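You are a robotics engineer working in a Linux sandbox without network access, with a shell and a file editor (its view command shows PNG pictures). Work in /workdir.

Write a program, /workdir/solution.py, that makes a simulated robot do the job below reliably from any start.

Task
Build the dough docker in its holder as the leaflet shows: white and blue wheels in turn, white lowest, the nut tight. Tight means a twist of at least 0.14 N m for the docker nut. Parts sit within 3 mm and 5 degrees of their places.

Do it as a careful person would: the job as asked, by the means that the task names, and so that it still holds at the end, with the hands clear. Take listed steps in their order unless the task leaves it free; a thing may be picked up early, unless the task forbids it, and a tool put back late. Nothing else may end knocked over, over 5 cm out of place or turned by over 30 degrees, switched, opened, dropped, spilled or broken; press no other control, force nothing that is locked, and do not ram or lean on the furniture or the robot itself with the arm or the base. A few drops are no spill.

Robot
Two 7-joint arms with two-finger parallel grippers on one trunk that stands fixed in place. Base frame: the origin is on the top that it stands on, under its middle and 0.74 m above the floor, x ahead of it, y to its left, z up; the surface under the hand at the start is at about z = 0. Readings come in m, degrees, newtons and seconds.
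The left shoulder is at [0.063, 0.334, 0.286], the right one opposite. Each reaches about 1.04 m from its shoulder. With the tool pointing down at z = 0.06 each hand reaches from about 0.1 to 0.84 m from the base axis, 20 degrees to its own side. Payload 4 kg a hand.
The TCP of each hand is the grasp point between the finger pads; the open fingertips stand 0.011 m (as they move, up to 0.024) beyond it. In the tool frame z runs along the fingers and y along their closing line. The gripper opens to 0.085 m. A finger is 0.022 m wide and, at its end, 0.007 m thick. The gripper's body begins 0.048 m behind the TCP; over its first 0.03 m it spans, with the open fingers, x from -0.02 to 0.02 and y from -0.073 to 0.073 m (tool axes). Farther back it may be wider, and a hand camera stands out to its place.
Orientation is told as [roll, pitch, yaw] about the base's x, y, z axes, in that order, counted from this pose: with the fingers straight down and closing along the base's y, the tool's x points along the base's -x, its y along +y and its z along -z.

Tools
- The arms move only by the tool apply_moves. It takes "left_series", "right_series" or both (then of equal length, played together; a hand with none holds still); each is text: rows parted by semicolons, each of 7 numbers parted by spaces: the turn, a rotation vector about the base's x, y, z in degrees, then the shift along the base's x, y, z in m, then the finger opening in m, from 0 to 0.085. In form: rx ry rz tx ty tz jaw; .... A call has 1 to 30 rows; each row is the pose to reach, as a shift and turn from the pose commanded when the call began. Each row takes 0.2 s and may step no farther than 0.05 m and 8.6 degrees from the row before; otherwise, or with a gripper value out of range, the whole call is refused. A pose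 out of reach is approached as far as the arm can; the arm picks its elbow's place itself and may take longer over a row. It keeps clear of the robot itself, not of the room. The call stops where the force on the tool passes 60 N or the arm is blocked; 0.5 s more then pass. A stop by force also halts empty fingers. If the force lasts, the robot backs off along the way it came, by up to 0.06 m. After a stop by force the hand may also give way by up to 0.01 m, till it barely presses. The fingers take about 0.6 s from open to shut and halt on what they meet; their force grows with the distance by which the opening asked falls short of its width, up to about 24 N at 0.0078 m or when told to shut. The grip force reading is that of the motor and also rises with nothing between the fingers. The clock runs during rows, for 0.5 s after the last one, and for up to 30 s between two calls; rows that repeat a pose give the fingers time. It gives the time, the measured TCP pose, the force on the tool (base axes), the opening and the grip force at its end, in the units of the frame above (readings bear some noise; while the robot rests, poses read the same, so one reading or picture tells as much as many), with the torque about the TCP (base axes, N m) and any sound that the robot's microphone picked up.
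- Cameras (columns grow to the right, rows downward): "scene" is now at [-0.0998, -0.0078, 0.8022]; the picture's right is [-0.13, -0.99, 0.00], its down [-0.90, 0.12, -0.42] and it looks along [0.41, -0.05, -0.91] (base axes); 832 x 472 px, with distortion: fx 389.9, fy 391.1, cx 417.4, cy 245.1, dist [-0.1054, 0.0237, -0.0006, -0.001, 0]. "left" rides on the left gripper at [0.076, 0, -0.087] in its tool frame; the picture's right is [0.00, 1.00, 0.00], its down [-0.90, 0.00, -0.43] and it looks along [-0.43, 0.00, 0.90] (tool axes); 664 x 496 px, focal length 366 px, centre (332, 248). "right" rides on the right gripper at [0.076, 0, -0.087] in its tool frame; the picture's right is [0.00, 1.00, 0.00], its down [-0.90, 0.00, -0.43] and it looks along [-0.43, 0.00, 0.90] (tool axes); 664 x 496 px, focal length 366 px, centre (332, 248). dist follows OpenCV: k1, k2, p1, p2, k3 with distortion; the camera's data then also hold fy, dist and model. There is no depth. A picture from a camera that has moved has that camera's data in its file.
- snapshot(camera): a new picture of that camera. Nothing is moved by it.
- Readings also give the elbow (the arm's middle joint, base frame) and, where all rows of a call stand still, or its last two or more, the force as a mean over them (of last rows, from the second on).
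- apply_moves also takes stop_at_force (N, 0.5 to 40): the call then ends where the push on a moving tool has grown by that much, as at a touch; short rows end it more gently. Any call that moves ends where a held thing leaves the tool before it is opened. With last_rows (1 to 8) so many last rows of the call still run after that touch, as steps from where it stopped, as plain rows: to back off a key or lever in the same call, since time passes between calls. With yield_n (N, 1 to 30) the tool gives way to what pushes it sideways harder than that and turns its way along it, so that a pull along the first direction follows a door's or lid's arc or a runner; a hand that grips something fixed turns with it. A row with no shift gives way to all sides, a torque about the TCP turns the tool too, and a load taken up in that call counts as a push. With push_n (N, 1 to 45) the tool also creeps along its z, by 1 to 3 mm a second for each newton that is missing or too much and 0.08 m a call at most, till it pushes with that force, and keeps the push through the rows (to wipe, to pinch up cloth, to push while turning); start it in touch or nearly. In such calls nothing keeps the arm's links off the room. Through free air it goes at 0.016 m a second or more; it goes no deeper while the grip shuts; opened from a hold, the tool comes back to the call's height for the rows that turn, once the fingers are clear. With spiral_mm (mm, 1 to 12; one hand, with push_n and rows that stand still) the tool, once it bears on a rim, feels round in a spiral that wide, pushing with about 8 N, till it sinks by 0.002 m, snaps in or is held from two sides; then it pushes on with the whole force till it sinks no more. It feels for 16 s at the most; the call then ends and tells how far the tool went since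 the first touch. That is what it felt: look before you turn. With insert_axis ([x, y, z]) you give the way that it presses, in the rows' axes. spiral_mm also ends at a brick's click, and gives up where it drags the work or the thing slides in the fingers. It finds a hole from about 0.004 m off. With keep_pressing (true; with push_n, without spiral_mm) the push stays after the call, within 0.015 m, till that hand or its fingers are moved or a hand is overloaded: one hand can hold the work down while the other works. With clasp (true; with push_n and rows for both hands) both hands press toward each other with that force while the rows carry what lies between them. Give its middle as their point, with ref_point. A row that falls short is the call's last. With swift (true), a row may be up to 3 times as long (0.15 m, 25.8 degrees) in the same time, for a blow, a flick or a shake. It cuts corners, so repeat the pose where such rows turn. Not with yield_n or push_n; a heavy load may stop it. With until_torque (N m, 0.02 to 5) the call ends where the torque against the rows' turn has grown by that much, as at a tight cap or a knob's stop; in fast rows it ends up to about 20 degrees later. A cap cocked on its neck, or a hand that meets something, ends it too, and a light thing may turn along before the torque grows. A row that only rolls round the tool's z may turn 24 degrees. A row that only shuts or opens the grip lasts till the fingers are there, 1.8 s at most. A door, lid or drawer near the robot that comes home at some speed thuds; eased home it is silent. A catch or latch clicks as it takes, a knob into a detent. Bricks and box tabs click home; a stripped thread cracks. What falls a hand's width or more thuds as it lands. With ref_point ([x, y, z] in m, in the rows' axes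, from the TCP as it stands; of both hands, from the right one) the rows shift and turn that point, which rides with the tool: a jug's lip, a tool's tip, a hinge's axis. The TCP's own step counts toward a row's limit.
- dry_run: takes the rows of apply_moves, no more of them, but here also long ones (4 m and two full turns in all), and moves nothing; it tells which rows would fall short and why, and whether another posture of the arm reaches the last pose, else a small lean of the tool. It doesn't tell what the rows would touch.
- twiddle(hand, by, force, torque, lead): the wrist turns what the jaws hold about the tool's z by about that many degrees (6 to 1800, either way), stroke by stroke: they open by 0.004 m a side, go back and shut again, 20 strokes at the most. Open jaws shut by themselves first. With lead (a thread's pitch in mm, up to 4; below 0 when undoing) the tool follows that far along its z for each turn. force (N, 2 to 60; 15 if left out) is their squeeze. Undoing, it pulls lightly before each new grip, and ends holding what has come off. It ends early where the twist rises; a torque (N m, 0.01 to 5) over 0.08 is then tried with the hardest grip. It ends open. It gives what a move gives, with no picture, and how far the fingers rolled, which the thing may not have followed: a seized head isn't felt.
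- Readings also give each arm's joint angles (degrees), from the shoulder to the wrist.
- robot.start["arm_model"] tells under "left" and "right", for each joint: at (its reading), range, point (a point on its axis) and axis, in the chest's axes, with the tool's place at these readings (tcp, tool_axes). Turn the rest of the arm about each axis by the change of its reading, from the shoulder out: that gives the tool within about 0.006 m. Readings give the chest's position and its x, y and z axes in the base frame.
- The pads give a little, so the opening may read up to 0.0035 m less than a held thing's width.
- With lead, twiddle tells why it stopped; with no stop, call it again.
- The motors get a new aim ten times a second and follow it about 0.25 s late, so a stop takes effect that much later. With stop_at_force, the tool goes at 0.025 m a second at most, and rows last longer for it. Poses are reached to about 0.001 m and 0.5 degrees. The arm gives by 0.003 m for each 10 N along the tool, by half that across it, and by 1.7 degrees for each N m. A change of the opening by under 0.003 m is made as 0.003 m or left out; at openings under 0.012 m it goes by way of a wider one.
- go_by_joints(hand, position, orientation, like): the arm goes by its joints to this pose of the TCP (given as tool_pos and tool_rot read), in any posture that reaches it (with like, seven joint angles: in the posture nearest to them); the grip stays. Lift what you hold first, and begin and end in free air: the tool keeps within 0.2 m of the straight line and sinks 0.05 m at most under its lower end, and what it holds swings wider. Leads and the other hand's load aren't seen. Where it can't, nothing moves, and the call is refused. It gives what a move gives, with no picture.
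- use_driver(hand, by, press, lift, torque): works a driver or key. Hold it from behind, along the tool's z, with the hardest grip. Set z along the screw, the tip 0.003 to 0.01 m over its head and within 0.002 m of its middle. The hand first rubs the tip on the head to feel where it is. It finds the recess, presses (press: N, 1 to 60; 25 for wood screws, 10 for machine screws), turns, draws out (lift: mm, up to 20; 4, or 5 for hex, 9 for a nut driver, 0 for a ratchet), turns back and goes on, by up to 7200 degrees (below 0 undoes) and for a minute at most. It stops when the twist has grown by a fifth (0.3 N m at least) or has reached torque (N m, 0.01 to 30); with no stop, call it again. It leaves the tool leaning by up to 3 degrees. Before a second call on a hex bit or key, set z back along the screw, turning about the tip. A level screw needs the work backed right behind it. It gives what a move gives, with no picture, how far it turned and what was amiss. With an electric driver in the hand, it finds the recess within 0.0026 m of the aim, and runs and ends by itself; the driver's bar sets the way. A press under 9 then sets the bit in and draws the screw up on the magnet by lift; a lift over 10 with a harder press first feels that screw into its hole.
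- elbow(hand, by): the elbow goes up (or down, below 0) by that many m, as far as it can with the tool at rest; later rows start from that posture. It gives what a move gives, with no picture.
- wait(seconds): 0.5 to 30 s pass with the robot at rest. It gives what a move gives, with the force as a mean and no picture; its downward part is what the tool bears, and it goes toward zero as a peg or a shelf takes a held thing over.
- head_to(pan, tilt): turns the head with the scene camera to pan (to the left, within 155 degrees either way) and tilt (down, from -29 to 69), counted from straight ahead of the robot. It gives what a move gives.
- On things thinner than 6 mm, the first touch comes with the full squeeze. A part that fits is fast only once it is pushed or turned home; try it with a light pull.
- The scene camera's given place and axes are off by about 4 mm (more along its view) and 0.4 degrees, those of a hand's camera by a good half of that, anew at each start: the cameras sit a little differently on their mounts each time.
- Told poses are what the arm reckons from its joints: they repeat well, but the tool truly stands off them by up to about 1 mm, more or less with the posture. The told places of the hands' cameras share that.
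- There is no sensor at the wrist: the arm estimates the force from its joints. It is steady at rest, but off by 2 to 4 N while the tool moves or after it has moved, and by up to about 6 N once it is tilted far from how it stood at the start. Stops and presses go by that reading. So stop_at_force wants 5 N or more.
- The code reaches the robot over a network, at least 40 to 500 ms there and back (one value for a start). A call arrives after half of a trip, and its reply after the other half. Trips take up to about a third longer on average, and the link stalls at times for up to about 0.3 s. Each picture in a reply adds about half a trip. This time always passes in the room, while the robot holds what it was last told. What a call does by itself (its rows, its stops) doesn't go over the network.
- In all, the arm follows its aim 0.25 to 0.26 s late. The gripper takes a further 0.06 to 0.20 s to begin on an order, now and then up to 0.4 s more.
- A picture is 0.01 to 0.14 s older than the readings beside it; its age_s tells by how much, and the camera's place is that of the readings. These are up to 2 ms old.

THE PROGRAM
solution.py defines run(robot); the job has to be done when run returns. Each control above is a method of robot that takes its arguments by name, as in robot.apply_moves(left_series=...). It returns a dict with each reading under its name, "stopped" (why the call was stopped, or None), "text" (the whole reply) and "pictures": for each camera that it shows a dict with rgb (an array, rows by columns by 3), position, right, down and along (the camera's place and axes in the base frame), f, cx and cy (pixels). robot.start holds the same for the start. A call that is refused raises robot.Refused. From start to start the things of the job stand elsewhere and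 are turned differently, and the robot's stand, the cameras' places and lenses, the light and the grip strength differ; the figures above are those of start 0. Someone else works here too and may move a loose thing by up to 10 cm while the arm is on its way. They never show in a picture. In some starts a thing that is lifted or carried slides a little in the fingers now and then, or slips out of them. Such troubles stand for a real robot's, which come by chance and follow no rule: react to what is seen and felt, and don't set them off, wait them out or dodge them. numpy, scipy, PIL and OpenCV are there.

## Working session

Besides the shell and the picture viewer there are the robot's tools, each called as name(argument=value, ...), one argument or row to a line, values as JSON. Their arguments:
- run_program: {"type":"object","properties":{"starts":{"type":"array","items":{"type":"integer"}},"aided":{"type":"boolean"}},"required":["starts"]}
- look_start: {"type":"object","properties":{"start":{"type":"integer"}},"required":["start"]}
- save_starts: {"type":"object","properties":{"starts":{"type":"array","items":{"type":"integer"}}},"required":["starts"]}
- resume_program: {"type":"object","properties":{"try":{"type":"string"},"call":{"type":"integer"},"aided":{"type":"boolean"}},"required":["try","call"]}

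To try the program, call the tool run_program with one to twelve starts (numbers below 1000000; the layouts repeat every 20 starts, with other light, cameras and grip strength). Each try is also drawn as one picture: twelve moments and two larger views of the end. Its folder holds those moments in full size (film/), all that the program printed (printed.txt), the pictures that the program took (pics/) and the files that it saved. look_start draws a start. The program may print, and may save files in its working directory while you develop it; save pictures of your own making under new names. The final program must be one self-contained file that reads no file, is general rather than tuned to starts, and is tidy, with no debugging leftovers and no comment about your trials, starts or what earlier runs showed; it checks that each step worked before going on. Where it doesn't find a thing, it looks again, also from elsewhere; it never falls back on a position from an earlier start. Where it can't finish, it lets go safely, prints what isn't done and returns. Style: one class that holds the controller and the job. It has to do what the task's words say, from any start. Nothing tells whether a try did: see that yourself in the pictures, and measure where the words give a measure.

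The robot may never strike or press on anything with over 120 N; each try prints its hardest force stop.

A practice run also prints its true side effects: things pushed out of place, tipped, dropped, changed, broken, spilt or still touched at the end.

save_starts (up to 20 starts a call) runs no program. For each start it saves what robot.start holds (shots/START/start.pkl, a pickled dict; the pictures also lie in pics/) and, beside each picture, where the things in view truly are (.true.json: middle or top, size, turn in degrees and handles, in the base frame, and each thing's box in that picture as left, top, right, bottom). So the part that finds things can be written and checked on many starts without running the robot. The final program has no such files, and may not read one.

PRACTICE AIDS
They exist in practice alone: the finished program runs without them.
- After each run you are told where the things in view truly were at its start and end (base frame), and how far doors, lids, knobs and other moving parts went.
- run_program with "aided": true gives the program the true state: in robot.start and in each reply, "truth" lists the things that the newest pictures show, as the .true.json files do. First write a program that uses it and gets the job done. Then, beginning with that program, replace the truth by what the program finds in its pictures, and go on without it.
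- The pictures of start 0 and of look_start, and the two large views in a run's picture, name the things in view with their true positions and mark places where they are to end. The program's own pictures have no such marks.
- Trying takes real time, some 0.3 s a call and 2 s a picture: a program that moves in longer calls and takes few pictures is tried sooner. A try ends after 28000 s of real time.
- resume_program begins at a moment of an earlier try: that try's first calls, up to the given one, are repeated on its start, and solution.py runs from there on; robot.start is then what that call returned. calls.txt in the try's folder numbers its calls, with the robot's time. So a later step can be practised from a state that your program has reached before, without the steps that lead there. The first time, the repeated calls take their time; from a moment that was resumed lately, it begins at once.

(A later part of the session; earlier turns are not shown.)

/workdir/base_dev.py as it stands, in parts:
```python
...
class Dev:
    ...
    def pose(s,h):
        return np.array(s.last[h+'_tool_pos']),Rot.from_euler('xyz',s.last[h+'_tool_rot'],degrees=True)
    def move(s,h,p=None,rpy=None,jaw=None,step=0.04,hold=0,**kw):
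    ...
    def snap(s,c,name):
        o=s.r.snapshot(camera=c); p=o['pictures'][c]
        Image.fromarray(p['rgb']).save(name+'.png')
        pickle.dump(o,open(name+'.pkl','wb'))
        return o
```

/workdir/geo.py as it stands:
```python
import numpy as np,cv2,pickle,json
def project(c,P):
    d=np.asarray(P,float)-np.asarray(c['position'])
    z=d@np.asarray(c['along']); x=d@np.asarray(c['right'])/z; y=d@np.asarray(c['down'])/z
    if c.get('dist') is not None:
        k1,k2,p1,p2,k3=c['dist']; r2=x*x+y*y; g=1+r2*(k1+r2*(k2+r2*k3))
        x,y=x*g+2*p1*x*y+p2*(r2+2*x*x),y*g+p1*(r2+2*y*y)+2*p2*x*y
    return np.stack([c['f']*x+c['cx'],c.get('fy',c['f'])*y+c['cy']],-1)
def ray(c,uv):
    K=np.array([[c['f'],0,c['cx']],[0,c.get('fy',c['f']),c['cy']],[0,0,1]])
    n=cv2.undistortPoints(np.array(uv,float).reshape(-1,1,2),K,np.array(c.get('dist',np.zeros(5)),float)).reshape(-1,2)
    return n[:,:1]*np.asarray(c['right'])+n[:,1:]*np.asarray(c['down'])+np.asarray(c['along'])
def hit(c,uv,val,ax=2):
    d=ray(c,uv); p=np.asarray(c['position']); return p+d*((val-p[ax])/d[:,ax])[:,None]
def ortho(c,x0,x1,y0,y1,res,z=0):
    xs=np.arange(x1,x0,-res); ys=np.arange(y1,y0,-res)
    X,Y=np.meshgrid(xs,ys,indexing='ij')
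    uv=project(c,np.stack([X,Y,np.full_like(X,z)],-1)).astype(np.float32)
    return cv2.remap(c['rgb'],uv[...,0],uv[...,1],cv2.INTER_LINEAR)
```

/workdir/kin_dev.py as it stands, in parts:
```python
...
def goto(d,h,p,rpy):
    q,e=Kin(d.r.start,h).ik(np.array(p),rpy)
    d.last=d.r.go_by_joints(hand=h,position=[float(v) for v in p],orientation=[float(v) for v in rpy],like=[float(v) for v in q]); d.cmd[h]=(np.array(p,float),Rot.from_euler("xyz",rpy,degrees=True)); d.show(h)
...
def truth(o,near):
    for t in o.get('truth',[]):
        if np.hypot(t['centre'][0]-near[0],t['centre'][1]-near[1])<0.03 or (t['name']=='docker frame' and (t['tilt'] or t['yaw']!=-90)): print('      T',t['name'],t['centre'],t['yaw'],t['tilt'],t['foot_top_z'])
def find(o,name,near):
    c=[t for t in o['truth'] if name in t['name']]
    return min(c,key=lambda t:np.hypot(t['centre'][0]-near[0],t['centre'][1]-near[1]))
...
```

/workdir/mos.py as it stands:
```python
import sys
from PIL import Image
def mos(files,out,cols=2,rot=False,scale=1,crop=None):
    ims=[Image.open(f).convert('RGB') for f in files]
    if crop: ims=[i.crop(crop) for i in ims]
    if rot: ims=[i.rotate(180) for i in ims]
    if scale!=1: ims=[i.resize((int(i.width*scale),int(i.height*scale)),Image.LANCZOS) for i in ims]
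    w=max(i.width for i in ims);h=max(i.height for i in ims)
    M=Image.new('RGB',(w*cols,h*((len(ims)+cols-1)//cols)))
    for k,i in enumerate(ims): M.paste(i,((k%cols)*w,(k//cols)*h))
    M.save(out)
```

run_program(
  starts=[0],
  aided=true,
)

```text
start 0: the program ran to its end; ended at 126 s after 75 calls; force stops 0; side effects: docker disc0 is still touched; picture: runs/006_start0/film.png
truly, at the start (base frame, m): end disc middle [0.1, -0.066, 0.004], turned 96.0 degrees; white pin wheel middle [0.077, -0.138, 0.005], turned 7.0 degrees; wheel spacer middle [0.129, 0.223, 0.005], turned 146.0 degrees; blue pin wheel middle [0.214, -0.008, 0.005], turned 22.0 degrees; wheel spacer middle [0.212, 0.174, 0.005], turned -40.0 degrees; white pin wheel middle [0.102, 0.051, 0.005], turned -53.0 degrees; wheel spacer middle [0.152, -0.227, 0.005], turned 66.0 degrees; blue pin wheel middle [0.303, 0.294, 0.005], turned 2.0 degrees; wheel spacer middle [0.18, -0.33, 0.005], turned -123.0 degrees; white pin wheel middle [0.281, 0.087, 0.005], turned 20.0 degrees; wheel spacer middle [0.261, -0.11, 0.005], turned 88.0 degrees; blue pin wheel middle [0.401, 0.153, 0.005], turned 98.0 degrees; end disc middle [0.249, -0.229, 0.004], turned -179.0 degrees; docker nut middle [0.245, -0.168, 0.006], turned -177.0 degrees; leaflet middle [0.517, -0.113, 0.133], turned -88.0 degrees; docker frame middle [0.345, -0.122, 0.097], turned -90.0 degrees
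truly, at the end (base frame, m): end disc middle [0.345, -0.036, 0.187], turned 65.0 degrees; white pin wheel middle [0.077, -0.138, 0.005], turned 7.0 degrees; wheel spacer middle [0.129, 0.223, 0.005], turned 146.0 degrees; blue pin wheel middle [0.214, -0.008, 0.005], turned 22.0 degrees; wheel spacer middle [0.212, 0.174, 0.005], turned -40.0 degrees; white pin wheel middle [0.102, 0.051, 0.005], turned -53.0 degrees; wheel spacer middle [0.152, -0.227, 0.005], turned 66.0 degrees; blue pin wheel middle [0.303, 0.294, 0.005], turned 2.0 degrees; wheel spacer middle [0.18, -0.33, 0.005], turned -123.0 degrees; white pin wheel middle [0.281, 0.087, 0.005], turned 20.0 degrees; wheel spacer middle [0.261, -0.11, 0.005], turned 88.0 degrees; blue pin wheel middle [0.401, 0.153, 0.005], turned 98.0 degrees; end disc middle [0.249, -0.229, 0.004], turned -179.0 degrees; docker nut middle [0.245, -0.168, 0.006], turned -177.0 degrees; docker frame middle [0.345, -0.122, 0.097], turned -90.0 degrees; leaflet middle [0.517, -0.113, 0.133], turned -88.0 degrees
FF (2, 0)
76.5 right [0.3467, -0.0328, 0.1847] [-0.1, 0.2, 90.1] err [-0.3  0.2 -0.3] F [-0.4, -1.1, 3.3] gap 0.0295 23.8 
      T end disc [0.347, -0.033, 0.164] 66.0 0 [0.16, 0.168]
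      T docker frame [0.345, -0.122, 0.097] -90.0 1 [0.014, 0.179]
OFF (3, 0)
82.0 right [0.3473, -0.0324, 0.1908] [-0.1, 0.2, 90.1] err [-0.7  0.6  0. ] F [-1.4, -0.4, 2.3] gap 0.0295 23.9 stopped in row 8 (right hand): the force
      T end disc [0.348, -0.033, 0.17] 66.0 0 [0.166, 0.174]
      T docker frame [0.345, -0.122, 0.097] -90.0 1 [0.014, 0.179]
OFF (-1, 0)
87.3 right [0.3438, -0.0327, 0.1848] [0.0, 0.0, 90.1] err [-0.2  0.3 -0.2] F [1.1, 0.0, 2.0] gap 0.0295 23.7 
      T end disc [0.344, -0.033, 0.164] 65.0 1 [0.16, 0.168]
OFF (-2, 0)
92.8 right [0.3432, -0.0329, 0.1851] [0.0, 0.0, 90.1] err [0.2 0.1 0.1] F [2.5, -0.3, 2.6] gap 0.0295 24.0 
      T end disc [0.344, -0.033, 0.164] 65.0 1 [0.159, 0.168]
OFF (-3, 0)
98.2 right [0.3422, -0.0327, 0.1849] [0.0, 0.0, 90.1] err [ 0.2  0.3 -0.1] F [0.6, 1.0, 1.9] gap 0.0295 23.5 
      T end disc [0.343, -0.033, 0.164] 65.0 1 [0.159, 0.168]
      T docker frame [0.345, -0.122, 0.097] -90.0 1 [0.014, 0.179]
OFF (0, 1)
102.8 right [0.3449, -0.032, 0.204] [0.0, 0.0, 90.1] err [-0.1  0.   0. ] F [0.6, 0.9, 1.1] gap 0.0295 23.6 stopped in row 4 (right hand): the force
      T end disc [0.345, -0.032, 0.183] 65.0 1 [0.179, 0.187]
OFF (0, 2)
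107.2 right [0.3454, -0.0312, 0.203] [0.0, -0.1, 90.1] err [ 0.4 -0.2  0. ] F [-0.3, -1.7, -1.2] gap 0.0295 24.3 stopped in row 4 (right hand): the force
      T end disc [0.346, -0.032, 0.182] 65.0 1 [0.178, 0.186]
OFF (0, 3)
111.4 right [0.3457, -0.0309, 0.2034] [0.0, 0.0, 90.0] err [ 0.7 -0.9  0. ] F [0.9, 0.0, 1.2] gap 0.0295 23.9 stopped in row 4 (right hand): the force
      T end disc [0.346, -0.031, 0.182] 65.0 0 [0.178, 0.186]
OFF (0, -1)
115.7 right [0.3455, -0.0334, 0.2028] [0.0, 0.0, 90.0] err [0.5 0.6 0. ] F [-0.1, 0.7, 0.3] gap 0.0295 23.8 stopped in row 4 (right hand): the force
      T end disc [0.346, -0.034, 0.182] 65.0 1 [0.178, 0.186]
OFF (0, -2)
119.9 right [0.3451, -0.0348, 0.2041] [0.0, 0.0, 90.1] err [0.1 0.2 0. ] F [0.3, -0.8, 2.0] gap 0.0295 23.9 stopped in row 3 (right hand): the force
      T end disc [0.346, -0.035, 0.183] 65.0 2 [0.178, 0.187]
OFF (0, -3)
124.1 right [0.3452, -0.0356, 0.204] [0.0, 0.0, 90.1] err [0.2 0.4 0. ] F [0.5, -1.0, 1.5] gap 0.0295 23.8 stopped in row 3 (right hand): the force
      T end disc [0.346, -0.036, 0.183] 65.0 2 [0.178, 0.187]
```

```bash
cd /workdir; cut -c1-150 runs/006_start0/printed.txt | sed -n '7,34p'; python3 -c "
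from mos import mos
r='runs/006_start0/'
mos([r+f'{i}.png' for i in ('m0','m1','b3','c0')],'pics/x1.png',cols=2,scale=1)
mos([r+f'{i}.png' for i in ('c1','d0','d3','d6','d7','d9','d10','d12')],'pics/x2.png',cols=4,scale=2,crop=(260,170,460,360))
"
```

```text
47.2 right [0.1003, -0.0666, 0.0802] [0.1, 0.1, 119.8] err [ 0.3 -0.6  0.2] F [1.3, 1.6, 0.6] gap 0.0452 0.1 
48.8 right [0.1002, -0.0663, 0.0602] [0.1, 0.0, 119.8] err [ 0.2 -0.3  0.2] F [0.0, -1.0, 0.5] gap 0.0452 0.0 
50.6 right [0.1005, -0.0663, 0.0396] [0.1, 0.0, 119.8] err [ 0.5 -0.3 -0.4] F [-0.8, -0.9, 0.7] gap 0.0452 0.0 
52.0 right [0.1007, -0.0659, 0.0253] [0.0, 0.0, 119.8] err [ 0.7  0.1 -0.2] F [0.4, -0.6, 1.5] gap 0.0452 0.0 
54.0 right [0.1006, -0.066, 0.0254] [0.0, 0.0, 119.8] err [ 0.6  0.  -0.1] F [0.2, -0.3, 1.6] gap 0.0295 23.8 
      T end disc [0.101, -0.066, 0.004] 95.0 0 [0.0, 0.008]
56.8 right [0.1002, -0.0666, 0.2302] [0.1, 0.0, 119.8] err [ 0.2 -0.6  0.2] F [1.3, 0.8, 0.8] gap 0.0295 23.6 
      T end disc [0.101, -0.067, 0.209] 95.0 0 [0.205, 0.213]
59.8 right [0.3453, -0.0334, 0.2301] [-0.2, 0.2, 90.0] err [ 0.3 -0.4  0.1] F [-1.4, 0.9, 0.7] gap 0.0295 23.6 
60.9 right [0.3448, -0.0335, 0.2095] [-0.1, 0.2, 90.1] err [-0.2 -0.5 -0.5] F [-0.3, -0.9, 0.5] gap 0.0295 23.8 
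      T end disc [0.345, -0.034, 0.189] 66.0 0 [0.185, 0.193]
OFF (0, 0)
65.7 right [0.345, -0.0328, 0.1845] [-0.1, 0.2, 90.1] err [ 0.   0.2 -0.5] F [0.8, 1.2, 2.8] gap 0.0295 23.6 
      T end disc [0.345, -0.033, 0.164] 66.0 0 [0.16, 0.168]
OFF (1, 0)
71.1 right [0.3457, -0.0329, 0.1847] [-0.1, 0.2, 90.1] err [-0.3  0.1 -0.3] F [0.9, -0.5, 1.8] gap 0.0295 23.7 
      T end disc [0.346, -0.033, 0.164] 66.0 0 [0.159, 0.168]
OFF (2, 0)
76.5 right [0.3467, -0.0328, 0.1847] [-0.1, 0.2, 90.1] err [-0.3  0.2 -0.3] F [-0.4, -1.1, 3.3] gap 0.0295 23.8 
      T end disc [0.347, -0.033, 0.164] 66.0 0 [0.16, 0.168]
      T docker frame [0.345, -0.122, 0.097] -90.0 1 [0.014, 0.179]
OFF (3, 0)
82.0 right [0.3473, -0.0324, 0.1908] [-0.1, 0.2, 90.1] err [-0.7  0.6  0. ] F [-1.4, -0.4, 2.3] gap 0.0295 23.9 stopped in row 8 (right hand): the for
      T end disc [0.348, -0.033, 0.17] 66.0 0 [0.166, 0.174]
      T docker frame [0.345, -0.122, 0.097] -90.0 1 [0.014, 0.179]
OFF (-1, 0)
87.3 right [0.3438, -0.0327, 0.1848] [0.0, 0.0, 90.1] err [-0.2  0.3 -0.2] F [1.1, 0.0, 2.0] gap 0.0295 23.7 
      T end disc [0.344, -0.033, 0.164] 65.0 1 [0.16, 0.168]
```

View /workdir/pics/x1.png

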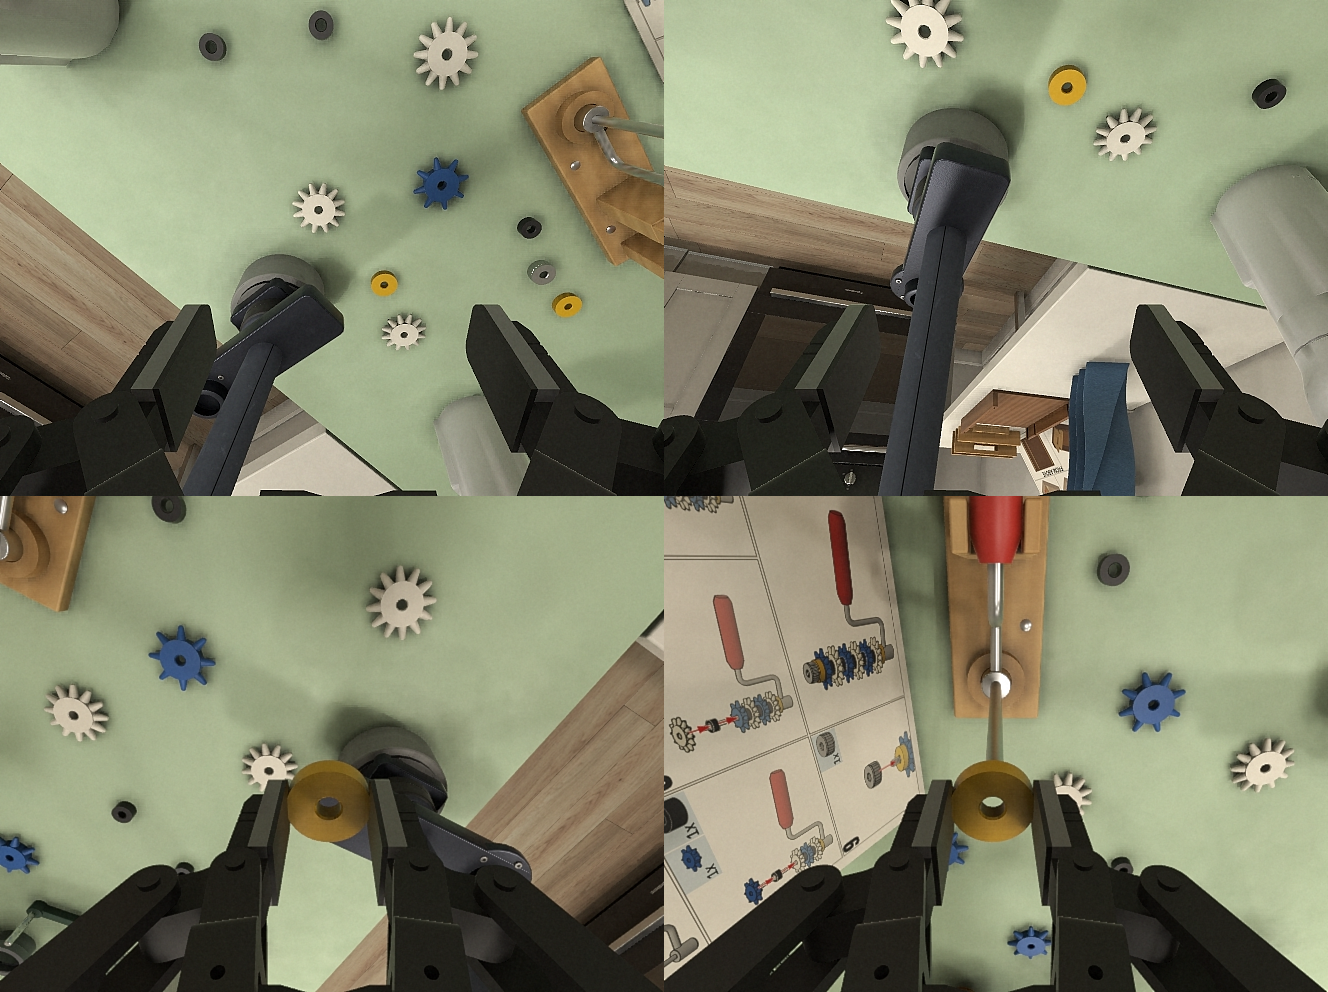

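View /workdir/pics/x2.png

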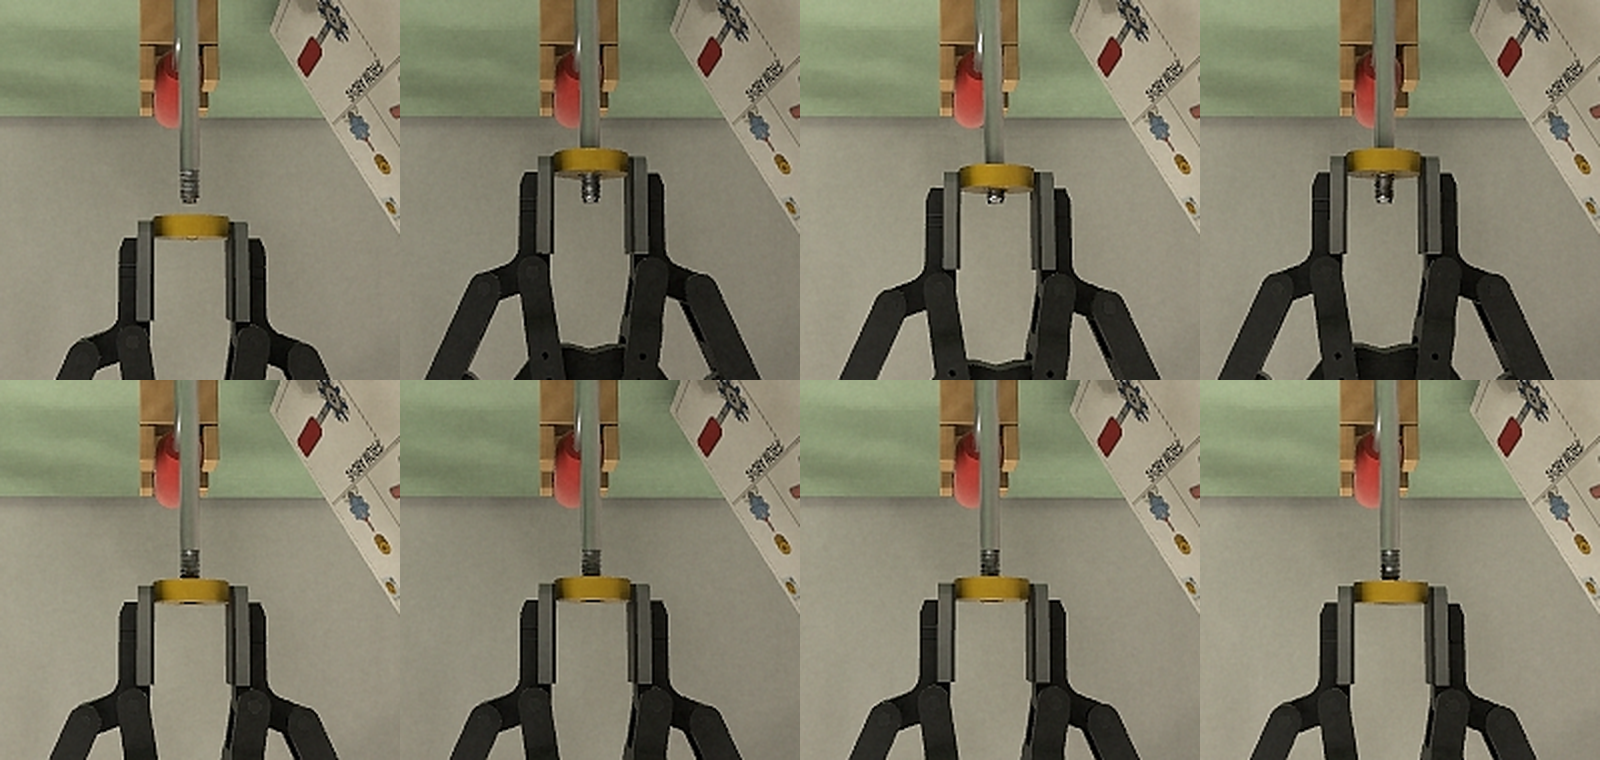

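```bash
cd /workdir; sed -n 19,26p runs/006_start0/calls.txt; cat base_dev.py kin_dev.py > solution.py; cat >> solution.py <<'E'
def run(robot):
    d=Dev(robot); d.jaw['right']=0; d.n=300
    ax=np.array((0.345,-0.033))
    for k,off in enumerate([(0,1),(0,2),(0,-1),(0,-2),(0,3),(0,-4),(4,0),(-4,0),(3,3)]):
        a=ax+np.array(off)/1000
        print('OFF',off)
        show=d.show; d.show=lambda h:0
        d.move('right',[*a,0.208],[0,0,90]); d.show=show; d.n=20
        o=d.move('right',[*a,0.195],step=0.003,stop_at_force=6); d.n=300
        if o['stopped']:
            d.move('right',push_n=8,spiral_mm=6,hold=2)
        truth(d.snap('left',f'd{k}'),ax)
        d.show=lambda h:0
        p=d.pose('right')[0]
        if p[2]<0.2: d.move('right',[*ax,0.185],step=0.002,stop_at_force=10); d.move('right',[*ax,0.208],step=0.01)
        else: d.move('right',[*p[:2],0.208],step=0.01)
        d.show=show
    d.move('right',[*ax,0.208]); d.n=20
    d.move('right',[*ax,0.142],step=0.004,stop_at_force=10)
    truth(d.snap('left','e0'),ax)
    d.move('right',jaw=0.045,hold=3)
    truth(d.snap('left','e1'),ax)
    d.move('right',[*ax,0.23])
    truth(d.snap('right','e2'),ax)
E
```

```text
19 57.1 s snapshot
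20 59.8 s go_by_joints
21 60.9 s apply_moves
22 61.3 s snapshot
23 61.9 s snapshot
24 63.2 s apply_moves
25 65.7 s apply_moves
26 66.0 s snapshot
```

resume_program(
  try="006_start0",
  call=21,
  aided=true,
)

```text
start 0: the program ran to its end; ended at 255 s after 57 calls; force stops 0; side effects: none; picture: runs/007_start0/film.png
truly, at the start (base frame, m): end disc middle [0.1, -0.066, 0.004], turned 96.0 degrees; white pin wheel middle [0.077, -0.138, 0.005], turned 7.0 degrees; wheel spacer middle [0.129, 0.223, 0.005], turned 146.0 degrees; blue pin wheel middle [0.214, -0.008, 0.005], turned 22.0 degrees; wheel spacer middle [0.212, 0.174, 0.005], turned -40.0 degrees; white pin wheel middle [0.102, 0.051, 0.005], turned -53.0 degrees; wheel spacer middle [0.152, -0.227, 0.005], turned 66.0 degrees; blue pin wheel middle [0.303, 0.294, 0.005], turned 2.0 degrees; wheel spacer middle [0.18, -0.33, 0.005], turned -123.0 degrees; white pin wheel middle [0.281, 0.087, 0.005], turned 20.0 degrees; wheel spacer middle [0.261, -0.11, 0.005], turned 88.0 degrees; blue pin wheel middle [0.401, 0.153, 0.005], turned 98.0 degrees; end disc middle [0.249, -0.229, 0.004], turned -179.0 degrees; docker nut middle [0.245, -0.168, 0.006], turned -177.0 degrees; leaflet middle [0.517, -0.113, 0.133], turned -88.0 degrees; docker frame middle [0.345, -0.122, 0.097], turned -90.0 degrees
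truly, at the end (base frame, m): end disc middle [0.401, -0.111, 0.004], turned 92.0 degrees; white pin wheel middle [0.077, -0.138, 0.005], turned 7.0 degrees; wheel spacer middle [0.129, 0.223, 0.005], turned 146.0 degrees; blue pin wheel middle [0.214, -0.008, 0.005], turned 22.0 degrees; wheel spacer middle [0.212, 0.174, 0.005], turned -40.0 degrees; white pin wheel middle [0.102, 0.051, 0.005], turned -53.0 degrees; wheel spacer middle [0.152, -0.227, 0.005], turned 66.0 degrees; blue pin wheel middle [0.303, 0.294, 0.005], turned 2.0 degrees; wheel spacer middle [0.18, -0.33, 0.005], turned -123.0 degrees; white pin wheel middle [0.281, 0.087, 0.005], turned 20.0 degrees; wheel spacer middle [0.261, -0.11, 0.005], turned 88.0 degrees; blue pin wheel middle [0.401, 0.153, 0.005], turned 98.0 degrees; end disc middle [0.249, -0.229, 0.004], turned -179.0 degrees; docker nut middle [0.245, -0.168, 0.006], turned -177.0 degrees; docker frame middle [0.345, -0.122, 0.097], turned -90.0 degrees; leaflet middle [0.517, -0.113, 0.133], turned -88.0 degrees
 23.6 stopped in row 3 (right hand): it sank and bears again, or is held from two sides; the commanded pose is now the measured one
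   >> ['the right tool went since the first touch: [-0.0005, 0.0055, -0.065]']
      T end disc [0.346, -0.033, 0.11] 54.0 1 [0.105, 0.114]
      T docker frame [0.345, -0.122, 0.097] -90.0 1 [0.014, 0.179]
OFF (4, 0)
179.3 right [0.3493, -0.0331, 0.2038] [-0.4, 1.4, 90.1] err [ 0.3 -0.1  0. ] F [0.3, 0.3, 1.8] gap 0.0284 22.9 stopped in row 4 (ri
196.7 right [0.3429, -0.034, 0.203] [-0.7, 1.5, 89.9] err [0. 0. 0.] F [3.5, -4.9, 8.1] gap 0.0284 24.0 
   >> ['the right tool went since the first touch: [-0.0069, -0.0012, -0.0006]']
      T end disc [0.343, -0.037, 0.183] 54.0 4 [0.177, 0.188]
      T docker frame [0.345, -0.122, 0.097] -90.0 1 [0.014, 0.179]
OFF (-4, 0)
200.8 right [0.3397, -0.0313, 0.2037] [-0.5, 1.4, 90.1] err [-1.3  1.7  0. ] F [0.6, -1.2, 1.5] gap 0.0284 23.6 stopped in row 3 (ri
215.3 right [0.3457, -0.0299, 0.1306] [0.1, 0.5, 90.1] err [0. 0. 0.] F [0.7, 2.2, 2.4] gap 0.0284 23.9 stopped in row 3 (right hand): it sank and bears again, or is held from two sides; the commanded pose is now the measured one
   >> ['the right tool went since the first touch: [0.0056, 0.0015, -0.073]']
      T end disc [0.346, -0.033, 0.11] 54.0 6 [0.104, 0.116]
      T docker frame [0.345, -0.122, 0.097] -90.0 1 [0.014, 0.179]
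OFF (3, 3)
226.3 right [0.3479, -0.0298, 0.2035] [0.2, 0.5, 90.2] err [-0.1  0.2  0. ] F [0.4, -0.5, 2.3] gap 0.0284 23.5 stopped in row 4 (ri
239.2 right [0.3437, -0.0296, 0.1304] [0.2, 1.1, 90.1] err [0. 0. 0.] F [0.3, -0.4, 2.1] gap 0.0284 23.4 stopped in row 3 (right hand): it sank and bears again, or is held from two sides; the commanded pose is now the measured one
   >> ['the right tool went since the first touch: [-0.005, 0.0001, -0.0732]']
      T end disc [0.344, -0.033, 0.11] 54.0 5 [0.104, 0.116]
      T docker frame [0.345, -0.122, 0.097] -90.0 1 [0.014, 0.179]
248.7 right [0.3444, -0.0332, 0.2079] [0.2, 1.1, 90.1] err [-0.6 -0.2 -0.1] F [-0.6, 1.1, -1.1] gap 0.0284 23.7 
250.2 right [0.3452, -0.0329, 0.203] [0.1, 1.0, 90.1] err [0.2 0.1 0. ] F [0.6, 0.4, 1.7] gap 0.0284 24.1 stopped in row 4 (ri
      T end disc [0.346, -0.036, 0.183] 54.0 5 [0.177, 0.188]
252.8 right [0.3452, -0.0329, 0.203] [0.1, 1.0, 90.1] err [0.2 0.1 0. ] F [0.6, 0.5, 1.0] gap 0.0448 0.0 
   >> ['heard: thud']
254.5 right [0.3449, -0.0331, 0.2305] [0.1, 1.0, 90.1] err [-0.1 -0.1  0.5] F [0.4, 0.0, -2.1] gap 0.0448 0.1
```

```bash
cd /workdir; ls runs; head -c 3800 runs/007*/printed.txt
```

```text
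002_start0
003_start0
004_start0
005_start0
006_start0
007_start0
OFF (0, 1)
63.8 right [0.3448, -0.0317, 0.1956] [0.3, -0.4, 90.1] err [-0.2  0.3  0.6] F [-0.5, -0.2, 2.0] gap 0.0295 23.5 
      T end disc [0.345, -0.032, 0.174] 66.0 0 [0.17, 0.178]
OFF (0, 2)
70.4 right [0.3457, -0.0313, 0.2033] [0.3, -0.3, 90.0] err [ 0.7 -0.3  0. ] F [-0.1, -0.8, 1.8] gap 0.0295 23.2 stopped in row 4 (ri
93.4 right [0.3467, -0.0245, 0.1306] [0.5, -0.1, 89.4] err [0. 0. 0.] F [-2.8, -1.9, 8.1] gap 0.0284 23.9 
   >> ['the right tool went since the first touch: [0.0016, 0.0066, 0.0004]']
      T end disc [0.347, -0.027, 0.109] 53.0 2 [0.105, 0.114]
      T docker frame [0.345, -0.118, 0.102] -91.0 3 [0.014, 0.189]
OFF (0, -1)
104.9 right [0.3468, -0.034, 0.1952] [0.0, -0.4, 89.5] err [1.8 0.  0. ] F [-0.8, 3.1, 0.8] gap 0.0284 23.3 stopped in row 5 (ri
121.1 right [0.3427, -0.029, 0.1304] [-0.9, 0.4, 89.9] err [0. 0. 0.] F [1.0, -2.0, 0.5] gap 0.0284 23.6 stopped in row 3 (right hand): it sank and bears again, or is held from two sides; the commanded pose is now the measured one
   >> ['the right tool went since the first touch: [-0.0033, 0.0032, -0.004]']
      T end disc [0.344, -0.032, 0.109] 54.0 3 [0.104, 0.114]
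      T docker frame [0.345, -0.122, 0.097] -90.0 1 [0.014, 0.179]
OFF (0, -2)
132.1 right [0.345, -0.0338, 0.2045] [-0.9, 0.3, 90.0] err [0.  1.2 0. ] F [0.0, -1.1, 2.0] gap 0.0284 23.4 stopped in row 4 (ri
149.5 right [0.3465, -0.0271, 0.204] [-0.9, 0.3, 90.0] err [0. 0. 0.] F [-2.4, -2.5, 9.8] gap 0.0284 23.5 
   >> ['the right tool went since the first touch: [0.0008, 0.0067, -0.0006]']
      T end disc [0.347, -0.03, 0.183] 54.0 2 [0.178, 0.188]
      T docker frame [0.345, -0.118, 0.101] -91.0 3 [0.014, 0.188]
OFF (0, 3)
153.9 right [0.3456, -0.0303, 0.1904] [-0.9, 0.4, 89.9] err [ 0.6 -0.3 -4.6] F [-0.2, 1.9, 1.0] gap 0.0284 23.9 
      T end disc [0.347, -0.033, 0.17] 54.0 2 [0.165, 0.175]
      T docker frame [0.345, -0.122, 0.097] -90.0 1 [0.014, 0.179]
OFF (0, -4)
161.2 right [0.3459, -0.0353, 0.1958] [-1.0, 0.2, 90.2] err [0.9 1.7 0. ] F [-0.1, 2.9, 2.0] gap 0.0284 23.2 stopped in row 5 (ri
168.4 right [0.346, -0.0297, 0.1301] [-0.5, 1.4, 90.1] err [0. 0. 0.] F [0.1, -1.8, 0.7] gap 0.0284 23.6 stopped in row 3 (right hand): it sank and bears again, or is held from two sides; the commanded pose is now the measured one
   >> ['the right tool went since the first touch: [-0.0005, 0.0055, -0.065]']
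      T end disc [0.346, -0.033, 0.11] 54.0 1 [0.105, 0.114]
      T docker frame [0.345, -0.122, 0.097] -90.0 1 [0.014, 0.179]
OFF (4, 0)
179.3 right [0.3493, -0.0331, 0.2038] [-0.4, 1.4, 90.1] err [ 0.3 -0.1  0. ] F [0.3, 0.3, 1.8] gap 0.0284 22.9 stopped in row 4 (ri
196.7 right [0.3429, -0.034, 0.203] [-0.7, 1.5, 89.9] err [0. 0. 0.] F [3.5, -4.9, 8.1] gap 0.0284 24.0 
   >> ['the right tool went since the first touch: [-0.0069, -0.0012, -0.0006]']
      T end disc [0.343, -0.037, 0.183] 54.0 4 [0.177, 0.188]
      T docker frame [0.345, -0.122, 0.097] -90.0 1 [0.014, 0.179]
OFF (-4, 0)
200.8 right [0.3397, -0.0313, 0.2037] [-0.5, 1.4, 90.1] err [-1.3  1.7  0. ] F [0.6, -1.2, 1.5] gap 0.0284 23.6 stopped in row 3 (ri
215.3 right [0.3457, -0.0299, 0.1306] [0.1, 0.5, 90.1] err [0. 0. 0.] F [0.7, 2.2, 2.4] gap 0.0284 23.9 stopped in row 3 (right hand): it sank and bears again, or is held from two sides; the commanded pose is now the measured one
   >> ['the right tool went since the first touch: [0.0056, 0.0015, -0.073]']
      T end disc [0.346, -0.033, 0.11] 54.0 6 [0.104, 0.116]
      T docker frame [0.345, -0.122, 0.097] -90.0 1 [0.014, 0.179]
OFF (3, 3)
226.3 right [0.3479, -0.0298, 0.2035] [0.2, 0.5, 90.2] err [-0.1  0.2  0. ] F [0.4, -0.5, 2.3] gap 0.0284 23.5 stopped in row 4 (ri
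239.2 right [0.3437, -0.0296, 0.1304] [0.2, 1.1, 90.1] err [0. 0. 0.] F [0.3, -0.4, 2.1] gap 0.0284 23.4 sto
```

```bash
cd /workdir; cat >> geo.py <<'E'
def load(p):
    o=pickle.load(open(p,'rb')); return list(o['pictures'].values())[0]
def tri(obs):
    A=np.zeros((3,3));b=np.zeros(3)
    for c,uv in obs:
        d=ray(c,[uv])[0];d/=np.linalg.norm(d);M=np.eye(3)-np.outer(d,d);A+=M;b+=M@c['position']
    p=np.linalg.solve(A,b);return p.round(4),np.round([np.abs(project(c,p)-uv).max() for c,uv in obs],1)
E
python3 - <<'E'
from geo import *
np.set_printoptions(precision=4,suppress=True)
m0=load('runs/006_start0/m0.pkl');m1=load('runs/006_start0/m1.pkl');b0=load('runs/003_start0/b0.pkl');sc=load('runs/002_start0/a12.pkl');b3=load('runs/004_start0/b3.pkl')
print('plate front left',tri([(m0,(311,286)),(m1,(940-664,145)),(sc,((1340-915)/1.1,(903-545)/1.1))]))
print('plate front right',tri([(m0,(343,322)),(m1,(1008-664,163)),(sc,((1368-915)/1.1,(901-545)/1.1))]))
print('pole foot',tri([(m0,(260,352)),(m1,(945-664,238))]))
print('pole high L',hit(m0,[(205,495),(232,495),(180,495)],0,ax=1), hit(m1,[(905-664,490),(875-664,490),(940-664,490)],0,ax=1))
print('base foot',hit(m0,[(280,254),(322,275),(240,272)],0),hit(m1,[(960-664,107),(905-664,135),(1008-664,140)],0))
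print('arm base foot',hit(m1,[(1213-664,205),(1250-664,175),(1295-664,167)],0))
a={i:load(f'runs/002_start0/a{i}.pkl') for i in range(3,9)}
print('plate corner near-left',tri([(a[5],(452/1.2,159/1.2)),(a[6],((1239-796)/1.2,293/1.2)),(a[7],(466/1.2,(752-595)/1.2))]))
print('plate corner far-left',tri([(a[5],(448/1.2,259/1.2)),(a[6],((1237-796)/1.2,371/1.2)),(a[7],(459/1.2,(836-595)/1.2))]))
print('plate corner near-right',tri([(a[5],(135/1.2,159/1.2)),(a[6],((961-796)/1.2,292/1.2)),(a[7],(46/1.2,(755-595)/1.2))]))
print('handle end',hit(a[5],[(12/1.2,253/1.2),(245/1.2,256/1.2),(130/1.2,229/1.2),(130/1.2,278/1.2)],0.097))
print('post tops',tri([(a[5],(47/1.2,222/1.2)),(a[7],(0,(943-595)/1.2))]),tri([(a[5],(238/1.2,222/1.2)),(a[7],(208/1.2,(940-595)/1.2))]),tri([(a[5],(180/1.2,221/1.2)),(a[7],(147/1.2,(938-595)/1.2))]))
print('rod bend',hit(a[7],[(315/1.2,(830-595)/1.2),(285/1.2,(935-595)/1.2),(300/1.2,(880-595)/1.2)],0.3435,ax=0))
print('thread',hit(a[7],[(334,380+160*90/350),(334,380+283*90/350)],0.3435,ax=0))
from PIL import Image
c=load('runs/006_start0/c1.pkl')
# side view of the right hand: rectify on the plane y=-0.0335
xs=np.arange(0.25,0.45,0.0004);zs=np.arange(0.40,0.15,-0.0004)
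Z,X=np.meshgrid(zs,xs,indexing='ij');uv=project(c,np.stack([X,np.full_like(X,-0.0335+0.011),Z],-1)).astype(np.float32)
o=cv2.remap(c['rgb'],uv[...,0],uv[...,1],cv2.INTER_LINEAR)
for z in np.arange(-0.02,0.2,0.02):
    r=int((0.40-0.2095-z)/0.0004);cv2.line(o,(0,r),(500,r),(255,0,0),1);cv2.putText(o,f'{z:.2f}',(0,r-2),0,0.4,(255,0,0))
for x in np.arange(-0.08,0.081,0.02):
    r=int((0.3448+x-0.25)/0.0004);cv2.line(o,(r,0),(r,625),(255,0,0),1)
s3=pickle.load(open('shots/3/start.pkl','rb'))['pictures']['scene']['rgb']
k=cv2.resize(s3[200:380,30:300],None,fx=3.47,fy=3.47,interpolation=cv2.INTER_CUBIC)[:625]
Image.fromarray(np.hstack([o[:625],k])).save('pics/x1.png')
E
```

```text
plate front left (array([0.0722, 0.0227, 0.0911]), array([5.2, 3. , 2.7]))
plate front right (array([ 0.0707, -0.0249,  0.09  ]), array([4.1, 4.1, 3. ]))
pole foot (array([-0.0078, -0.0025,  0.0986]), array([2.1, 2.1]))
pole high L [[-0.0248  0.      0.2212]
 [ 0.0048  0.      0.2323]
 [-0.0568  0.      0.2092]] [[-0.0224  0.      0.2721]
 [-0.2151  0.      0.2528]
 [ 0.0626  0.      0.2805]]
base foot [[ 0.0359  0.0345  0.    ]
 [ 0.0544 -0.0163  0.    ]
 [-0.0152  0.0472  0.    ]] [[ 0.0503  0.0066  0.    ]
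 [ 0.0059  0.0469  0.    ]
 [ 0.0338 -0.0449  0.    ]]
arm base foot [[ 0.0344 -0.2915  0.    ]
 [ 0.0807 -0.2944  0.    ]
 [ 0.1041 -0.3285  0.    ]]
plate corner near-left (array([ 0.3102, -0.0014,  0.0137]), array([0.6, 1. , 0.8]))
plate corner far-left (array([0.3786, 0.0009, 0.0133]), array([1.9, 0.4, 2.5]))
plate corner near-right (array([ 0.31  , -0.2051,  0.0139]), array([0.6, 0.4, 0.8]))
handle end [[ 0.3443 -0.2305  0.097 ]
 [ 0.346  -0.1131  0.097 ]
 [ 0.3318 -0.1676  0.097 ]
 [ 0.358  -0.1745  0.097 ]]
post tops (array([ 0.3258, -0.1998,  0.106 ]), array([0.1, 0.1])) (array([ 0.3257, -0.1122,  0.1052]), array([2.7, 3.2])) (array([ 0.3257, -0.1388,  0.1042]), array([0.9, 1. ]))
rod bend [[ 0.3435 -0.0788  0.0351]
 [ 0.3435 -0.0873  0.0954]
 [ 0.3435 -0.0835  0.0659]]
thread [[ 0.3435 -0.0346  0.1646]
 [ 0.3435 -0.0348  0.1773]]
```

View /workdir/pics/x1.png

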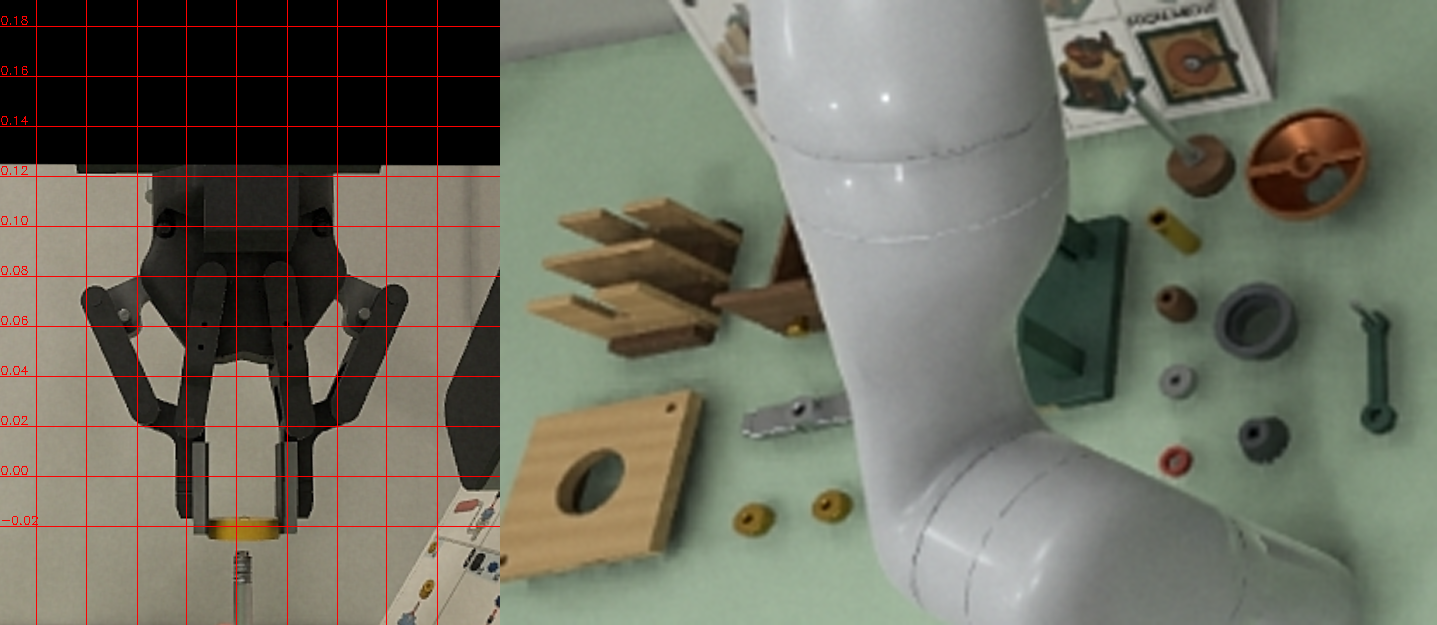

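```bash
cd /workdir; cat base_dev.py kin_dev.py > solution.py; cat >> solution.py <<'E'
def run(robot):
    d=Dev(robot); d.show=lambda h:0
    h='left'
    for name,near,N,tests in (('blue',(0.303,0.294),8,[(0,0),(22.5,0),(22.5,1.5),(22.5,3),(8,0),(15,0),(0,2)]),('white',(0.281,0.087),12,[(15,0),(15,3),(0,0),(7,0)])):
        c=np.array(near); yaw=200
        goto(d,h,[*c,0.25],[0,0,yaw]); d.move(h,[*c,0.06],jaw=0.072)
        for k,(rel,dx) in enumerate(tests):
            for i in range(2): t=find(d.snap(h,'w'),name,c); c=np.array(t['centre'][:2]); d.move(h,[*c,0.06])
            per=360/N; yaw=t['yaw']+rel; yaw+=per*round((200-yaw)/per)
            g=c+dx/1000*np.array([np.cos(np.radians(yaw)),np.sin(np.radians(yaw))])
            d.move(h,[*g,0.04],[0,0,yaw]); d.move(h,[*g,0.0225],step=0.005,stop_at_force=8)
            o=d.move(h,jaw=0.0); gap=o[h+'_finger_gap']; fz=o[h+'_contact_force']
            o=d.move(h,[*g,0.06]); t2=find(d.snap(h,f'{name}{k}'),name,c)
            print(name,rel,dx,'gap',gap,o[h+'_finger_gap'],fz,'turned',t2['yaw']-t['yaw'],'tilt',t2['tilt'],'off',((np.array(t2['centre'])-d.pose(h)[0])*1000).round(1),'was',((c-g)*1000).round(1))
            d.move(h,[*g,0.023],step=0.01); d.move(h,jaw=0.072); d.move(h,[*g,0.06])
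        d.move(h,[*c,0.25])
E
```

```text
(no output)
```

run_program(
  starts=[0],
  aided=true,
)

```text
start 0: the program ran to its end; ended at 170 s after 138 calls; force stops 0; side effects: none; picture: runs/008_start0/film.png
truly, at the start (base frame, m): end disc middle [0.1, -0.066, 0.004], turned 96.0 degrees; white pin wheel middle [0.077, -0.138, 0.005], turned 7.0 degrees; wheel spacer middle [0.129, 0.223, 0.005], turned 146.0 degrees; blue pin wheel middle [0.214, -0.008, 0.005], turned 22.0 degrees; wheel spacer middle [0.212, 0.174, 0.005], turned -40.0 degrees; white pin wheel middle [0.102, 0.051, 0.005], turned -53.0 degrees; wheel spacer middle [0.152, -0.227, 0.005], turned 66.0 degrees; blue pin wheel middle [0.303, 0.294, 0.005], turned 2.0 degrees; wheel spacer middle [0.18, -0.33, 0.005], turned -123.0 degrees; white pin wheel middle [0.281, 0.087, 0.005], turned 20.0 degrees; wheel spacer middle [0.261, -0.11, 0.005], turned 88.0 degrees; blue pin wheel middle [0.401, 0.153, 0.005], turned 98.0 degrees; end disc middle [0.249, -0.229, 0.004], turned -179.0 degrees; docker nut middle [0.245, -0.168, 0.006], turned -177.0 degrees; leaflet middle [0.517, -0.113, 0.133], turned -88.0 degrees; docker frame middle [0.345, -0.122, 0.097], turned -90.0 degrees
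truly, at the end (base frame, m): end disc middle [0.1, -0.066, 0.004], turned 96.0 degrees; white pin wheel middle [0.077, -0.138, 0.005], turned 7.0 degrees; wheel spacer middle [0.129, 0.223, 0.005], turned 146.0 degrees; blue pin wheel middle [0.214, -0.008, 0.005], turned 22.0 degrees; wheel spacer middle [0.212, 0.174, 0.005], turned -40.0 degrees; white pin wheel middle [0.102, 0.051, 0.005], turned -53.0 degrees; wheel spacer middle [0.152, -0.227, 0.005], turned 66.0 degrees; blue pin wheel middle [0.303, 0.293, 0.005], turned 1.0 degrees; wheel spacer middle [0.18, -0.33, 0.005], turned -123.0 degrees; white pin wheel middle [0.281, 0.087, 0.005], turned 20.0 degrees; wheel spacer middle [0.261, -0.11, 0.005], turned 88.0 degrees; blue pin wheel middle [0.401, 0.153, 0.005], turned 98.0 degrees; end disc middle [0.249, -0.229, 0.004], turned -179.0 degrees; docker nut middle [0.245, -0.168, 0.006], turned -177.0 degrees; docker frame middle [0.345, -0.122, 0.097], turned -90.0 degrees; leaflet middle [0.517, -0.113, 0.133], turned -88.0 degrees
blue 0 0 gap 0.056 0.056 [1.7, 0.1, 0.6] turned 0.0 tilt 1 off [  1.   -0.2 -17.1] was [0. 0.]
blue 22.5 0 gap 0.0533 0.0533 [0.1, -0.2, -0.5] turned 0.0 tilt 1 off [  0.2   0.2 -17.7] was [0. 0.]
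blue 22.5 1.5 gap 0.0527 0.0527 [0.0, 0.8, 0.3] turned 0.0 tilt 2 off [  1.8   0.8 -17.2] was [1.4 0.6]
blue 22.5 3 gap 0.0533 0.0527 [0.9, 0.3, 0.9] turned 0.0 tilt 1 off [  3.4   1.4 -17.2] was [2.7 1.2]
blue 8 0 gap 0.056 0.056 [0.0, 0.4, 1.3] turned 0.0 tilt 1 off [ -0.4  -0.1 -18.1] was [0. 0.]
blue 15 0 gap 0.0547 0.0547 [-0.2, 0.4, 2.2] turned -1.0 tilt 1 off [  0.3  -0.2 -17. ] was [0. 0.]
blue 0 2 gap 0.056 0.056 [0.3, 0.5, 0.6] turned 0.0 tilt 0 off [  2.5  -0.2 -17.3] was [2. 0.]
white 15 0 gap 0.0547 0.0547 [0.3, 1.1, 2.4] turned 0.0 tilt 1 off [  0.2  -0.2 -17.4] was [0. 0.]
white 15 3 gap 0.0547 0.0547 [1.4, 0.5, 1.7] turned 0.0 tilt 1 off [  2.8   1.4 -17.1] was [2.5 1.7]
white 0 0 gap 0.056 0.056 [-0.3, -0.9, 1.3] turned 0.0 tilt 1 off [ -0.1  -0.5 -18.4] was [0. 0.]
white 7 0 gap 0.056 0.056 [0.8, 0.1, 2.0] turned 0.0 tilt 1 off [  0.3  -0.5 -18.3] was [0. 0.]
```

```bash
cd /workdir; python3 -c "
from mos import mos
r='runs/008_start0/'
mos([r+f'blue{i}.png' for i in range(7)]+[r+f'white{i}.png' for i in range(3)],'pics/x2.png',cols=5,scale=1.2,crop=(212,210,452,410))
"
```

```text
(no output)
```

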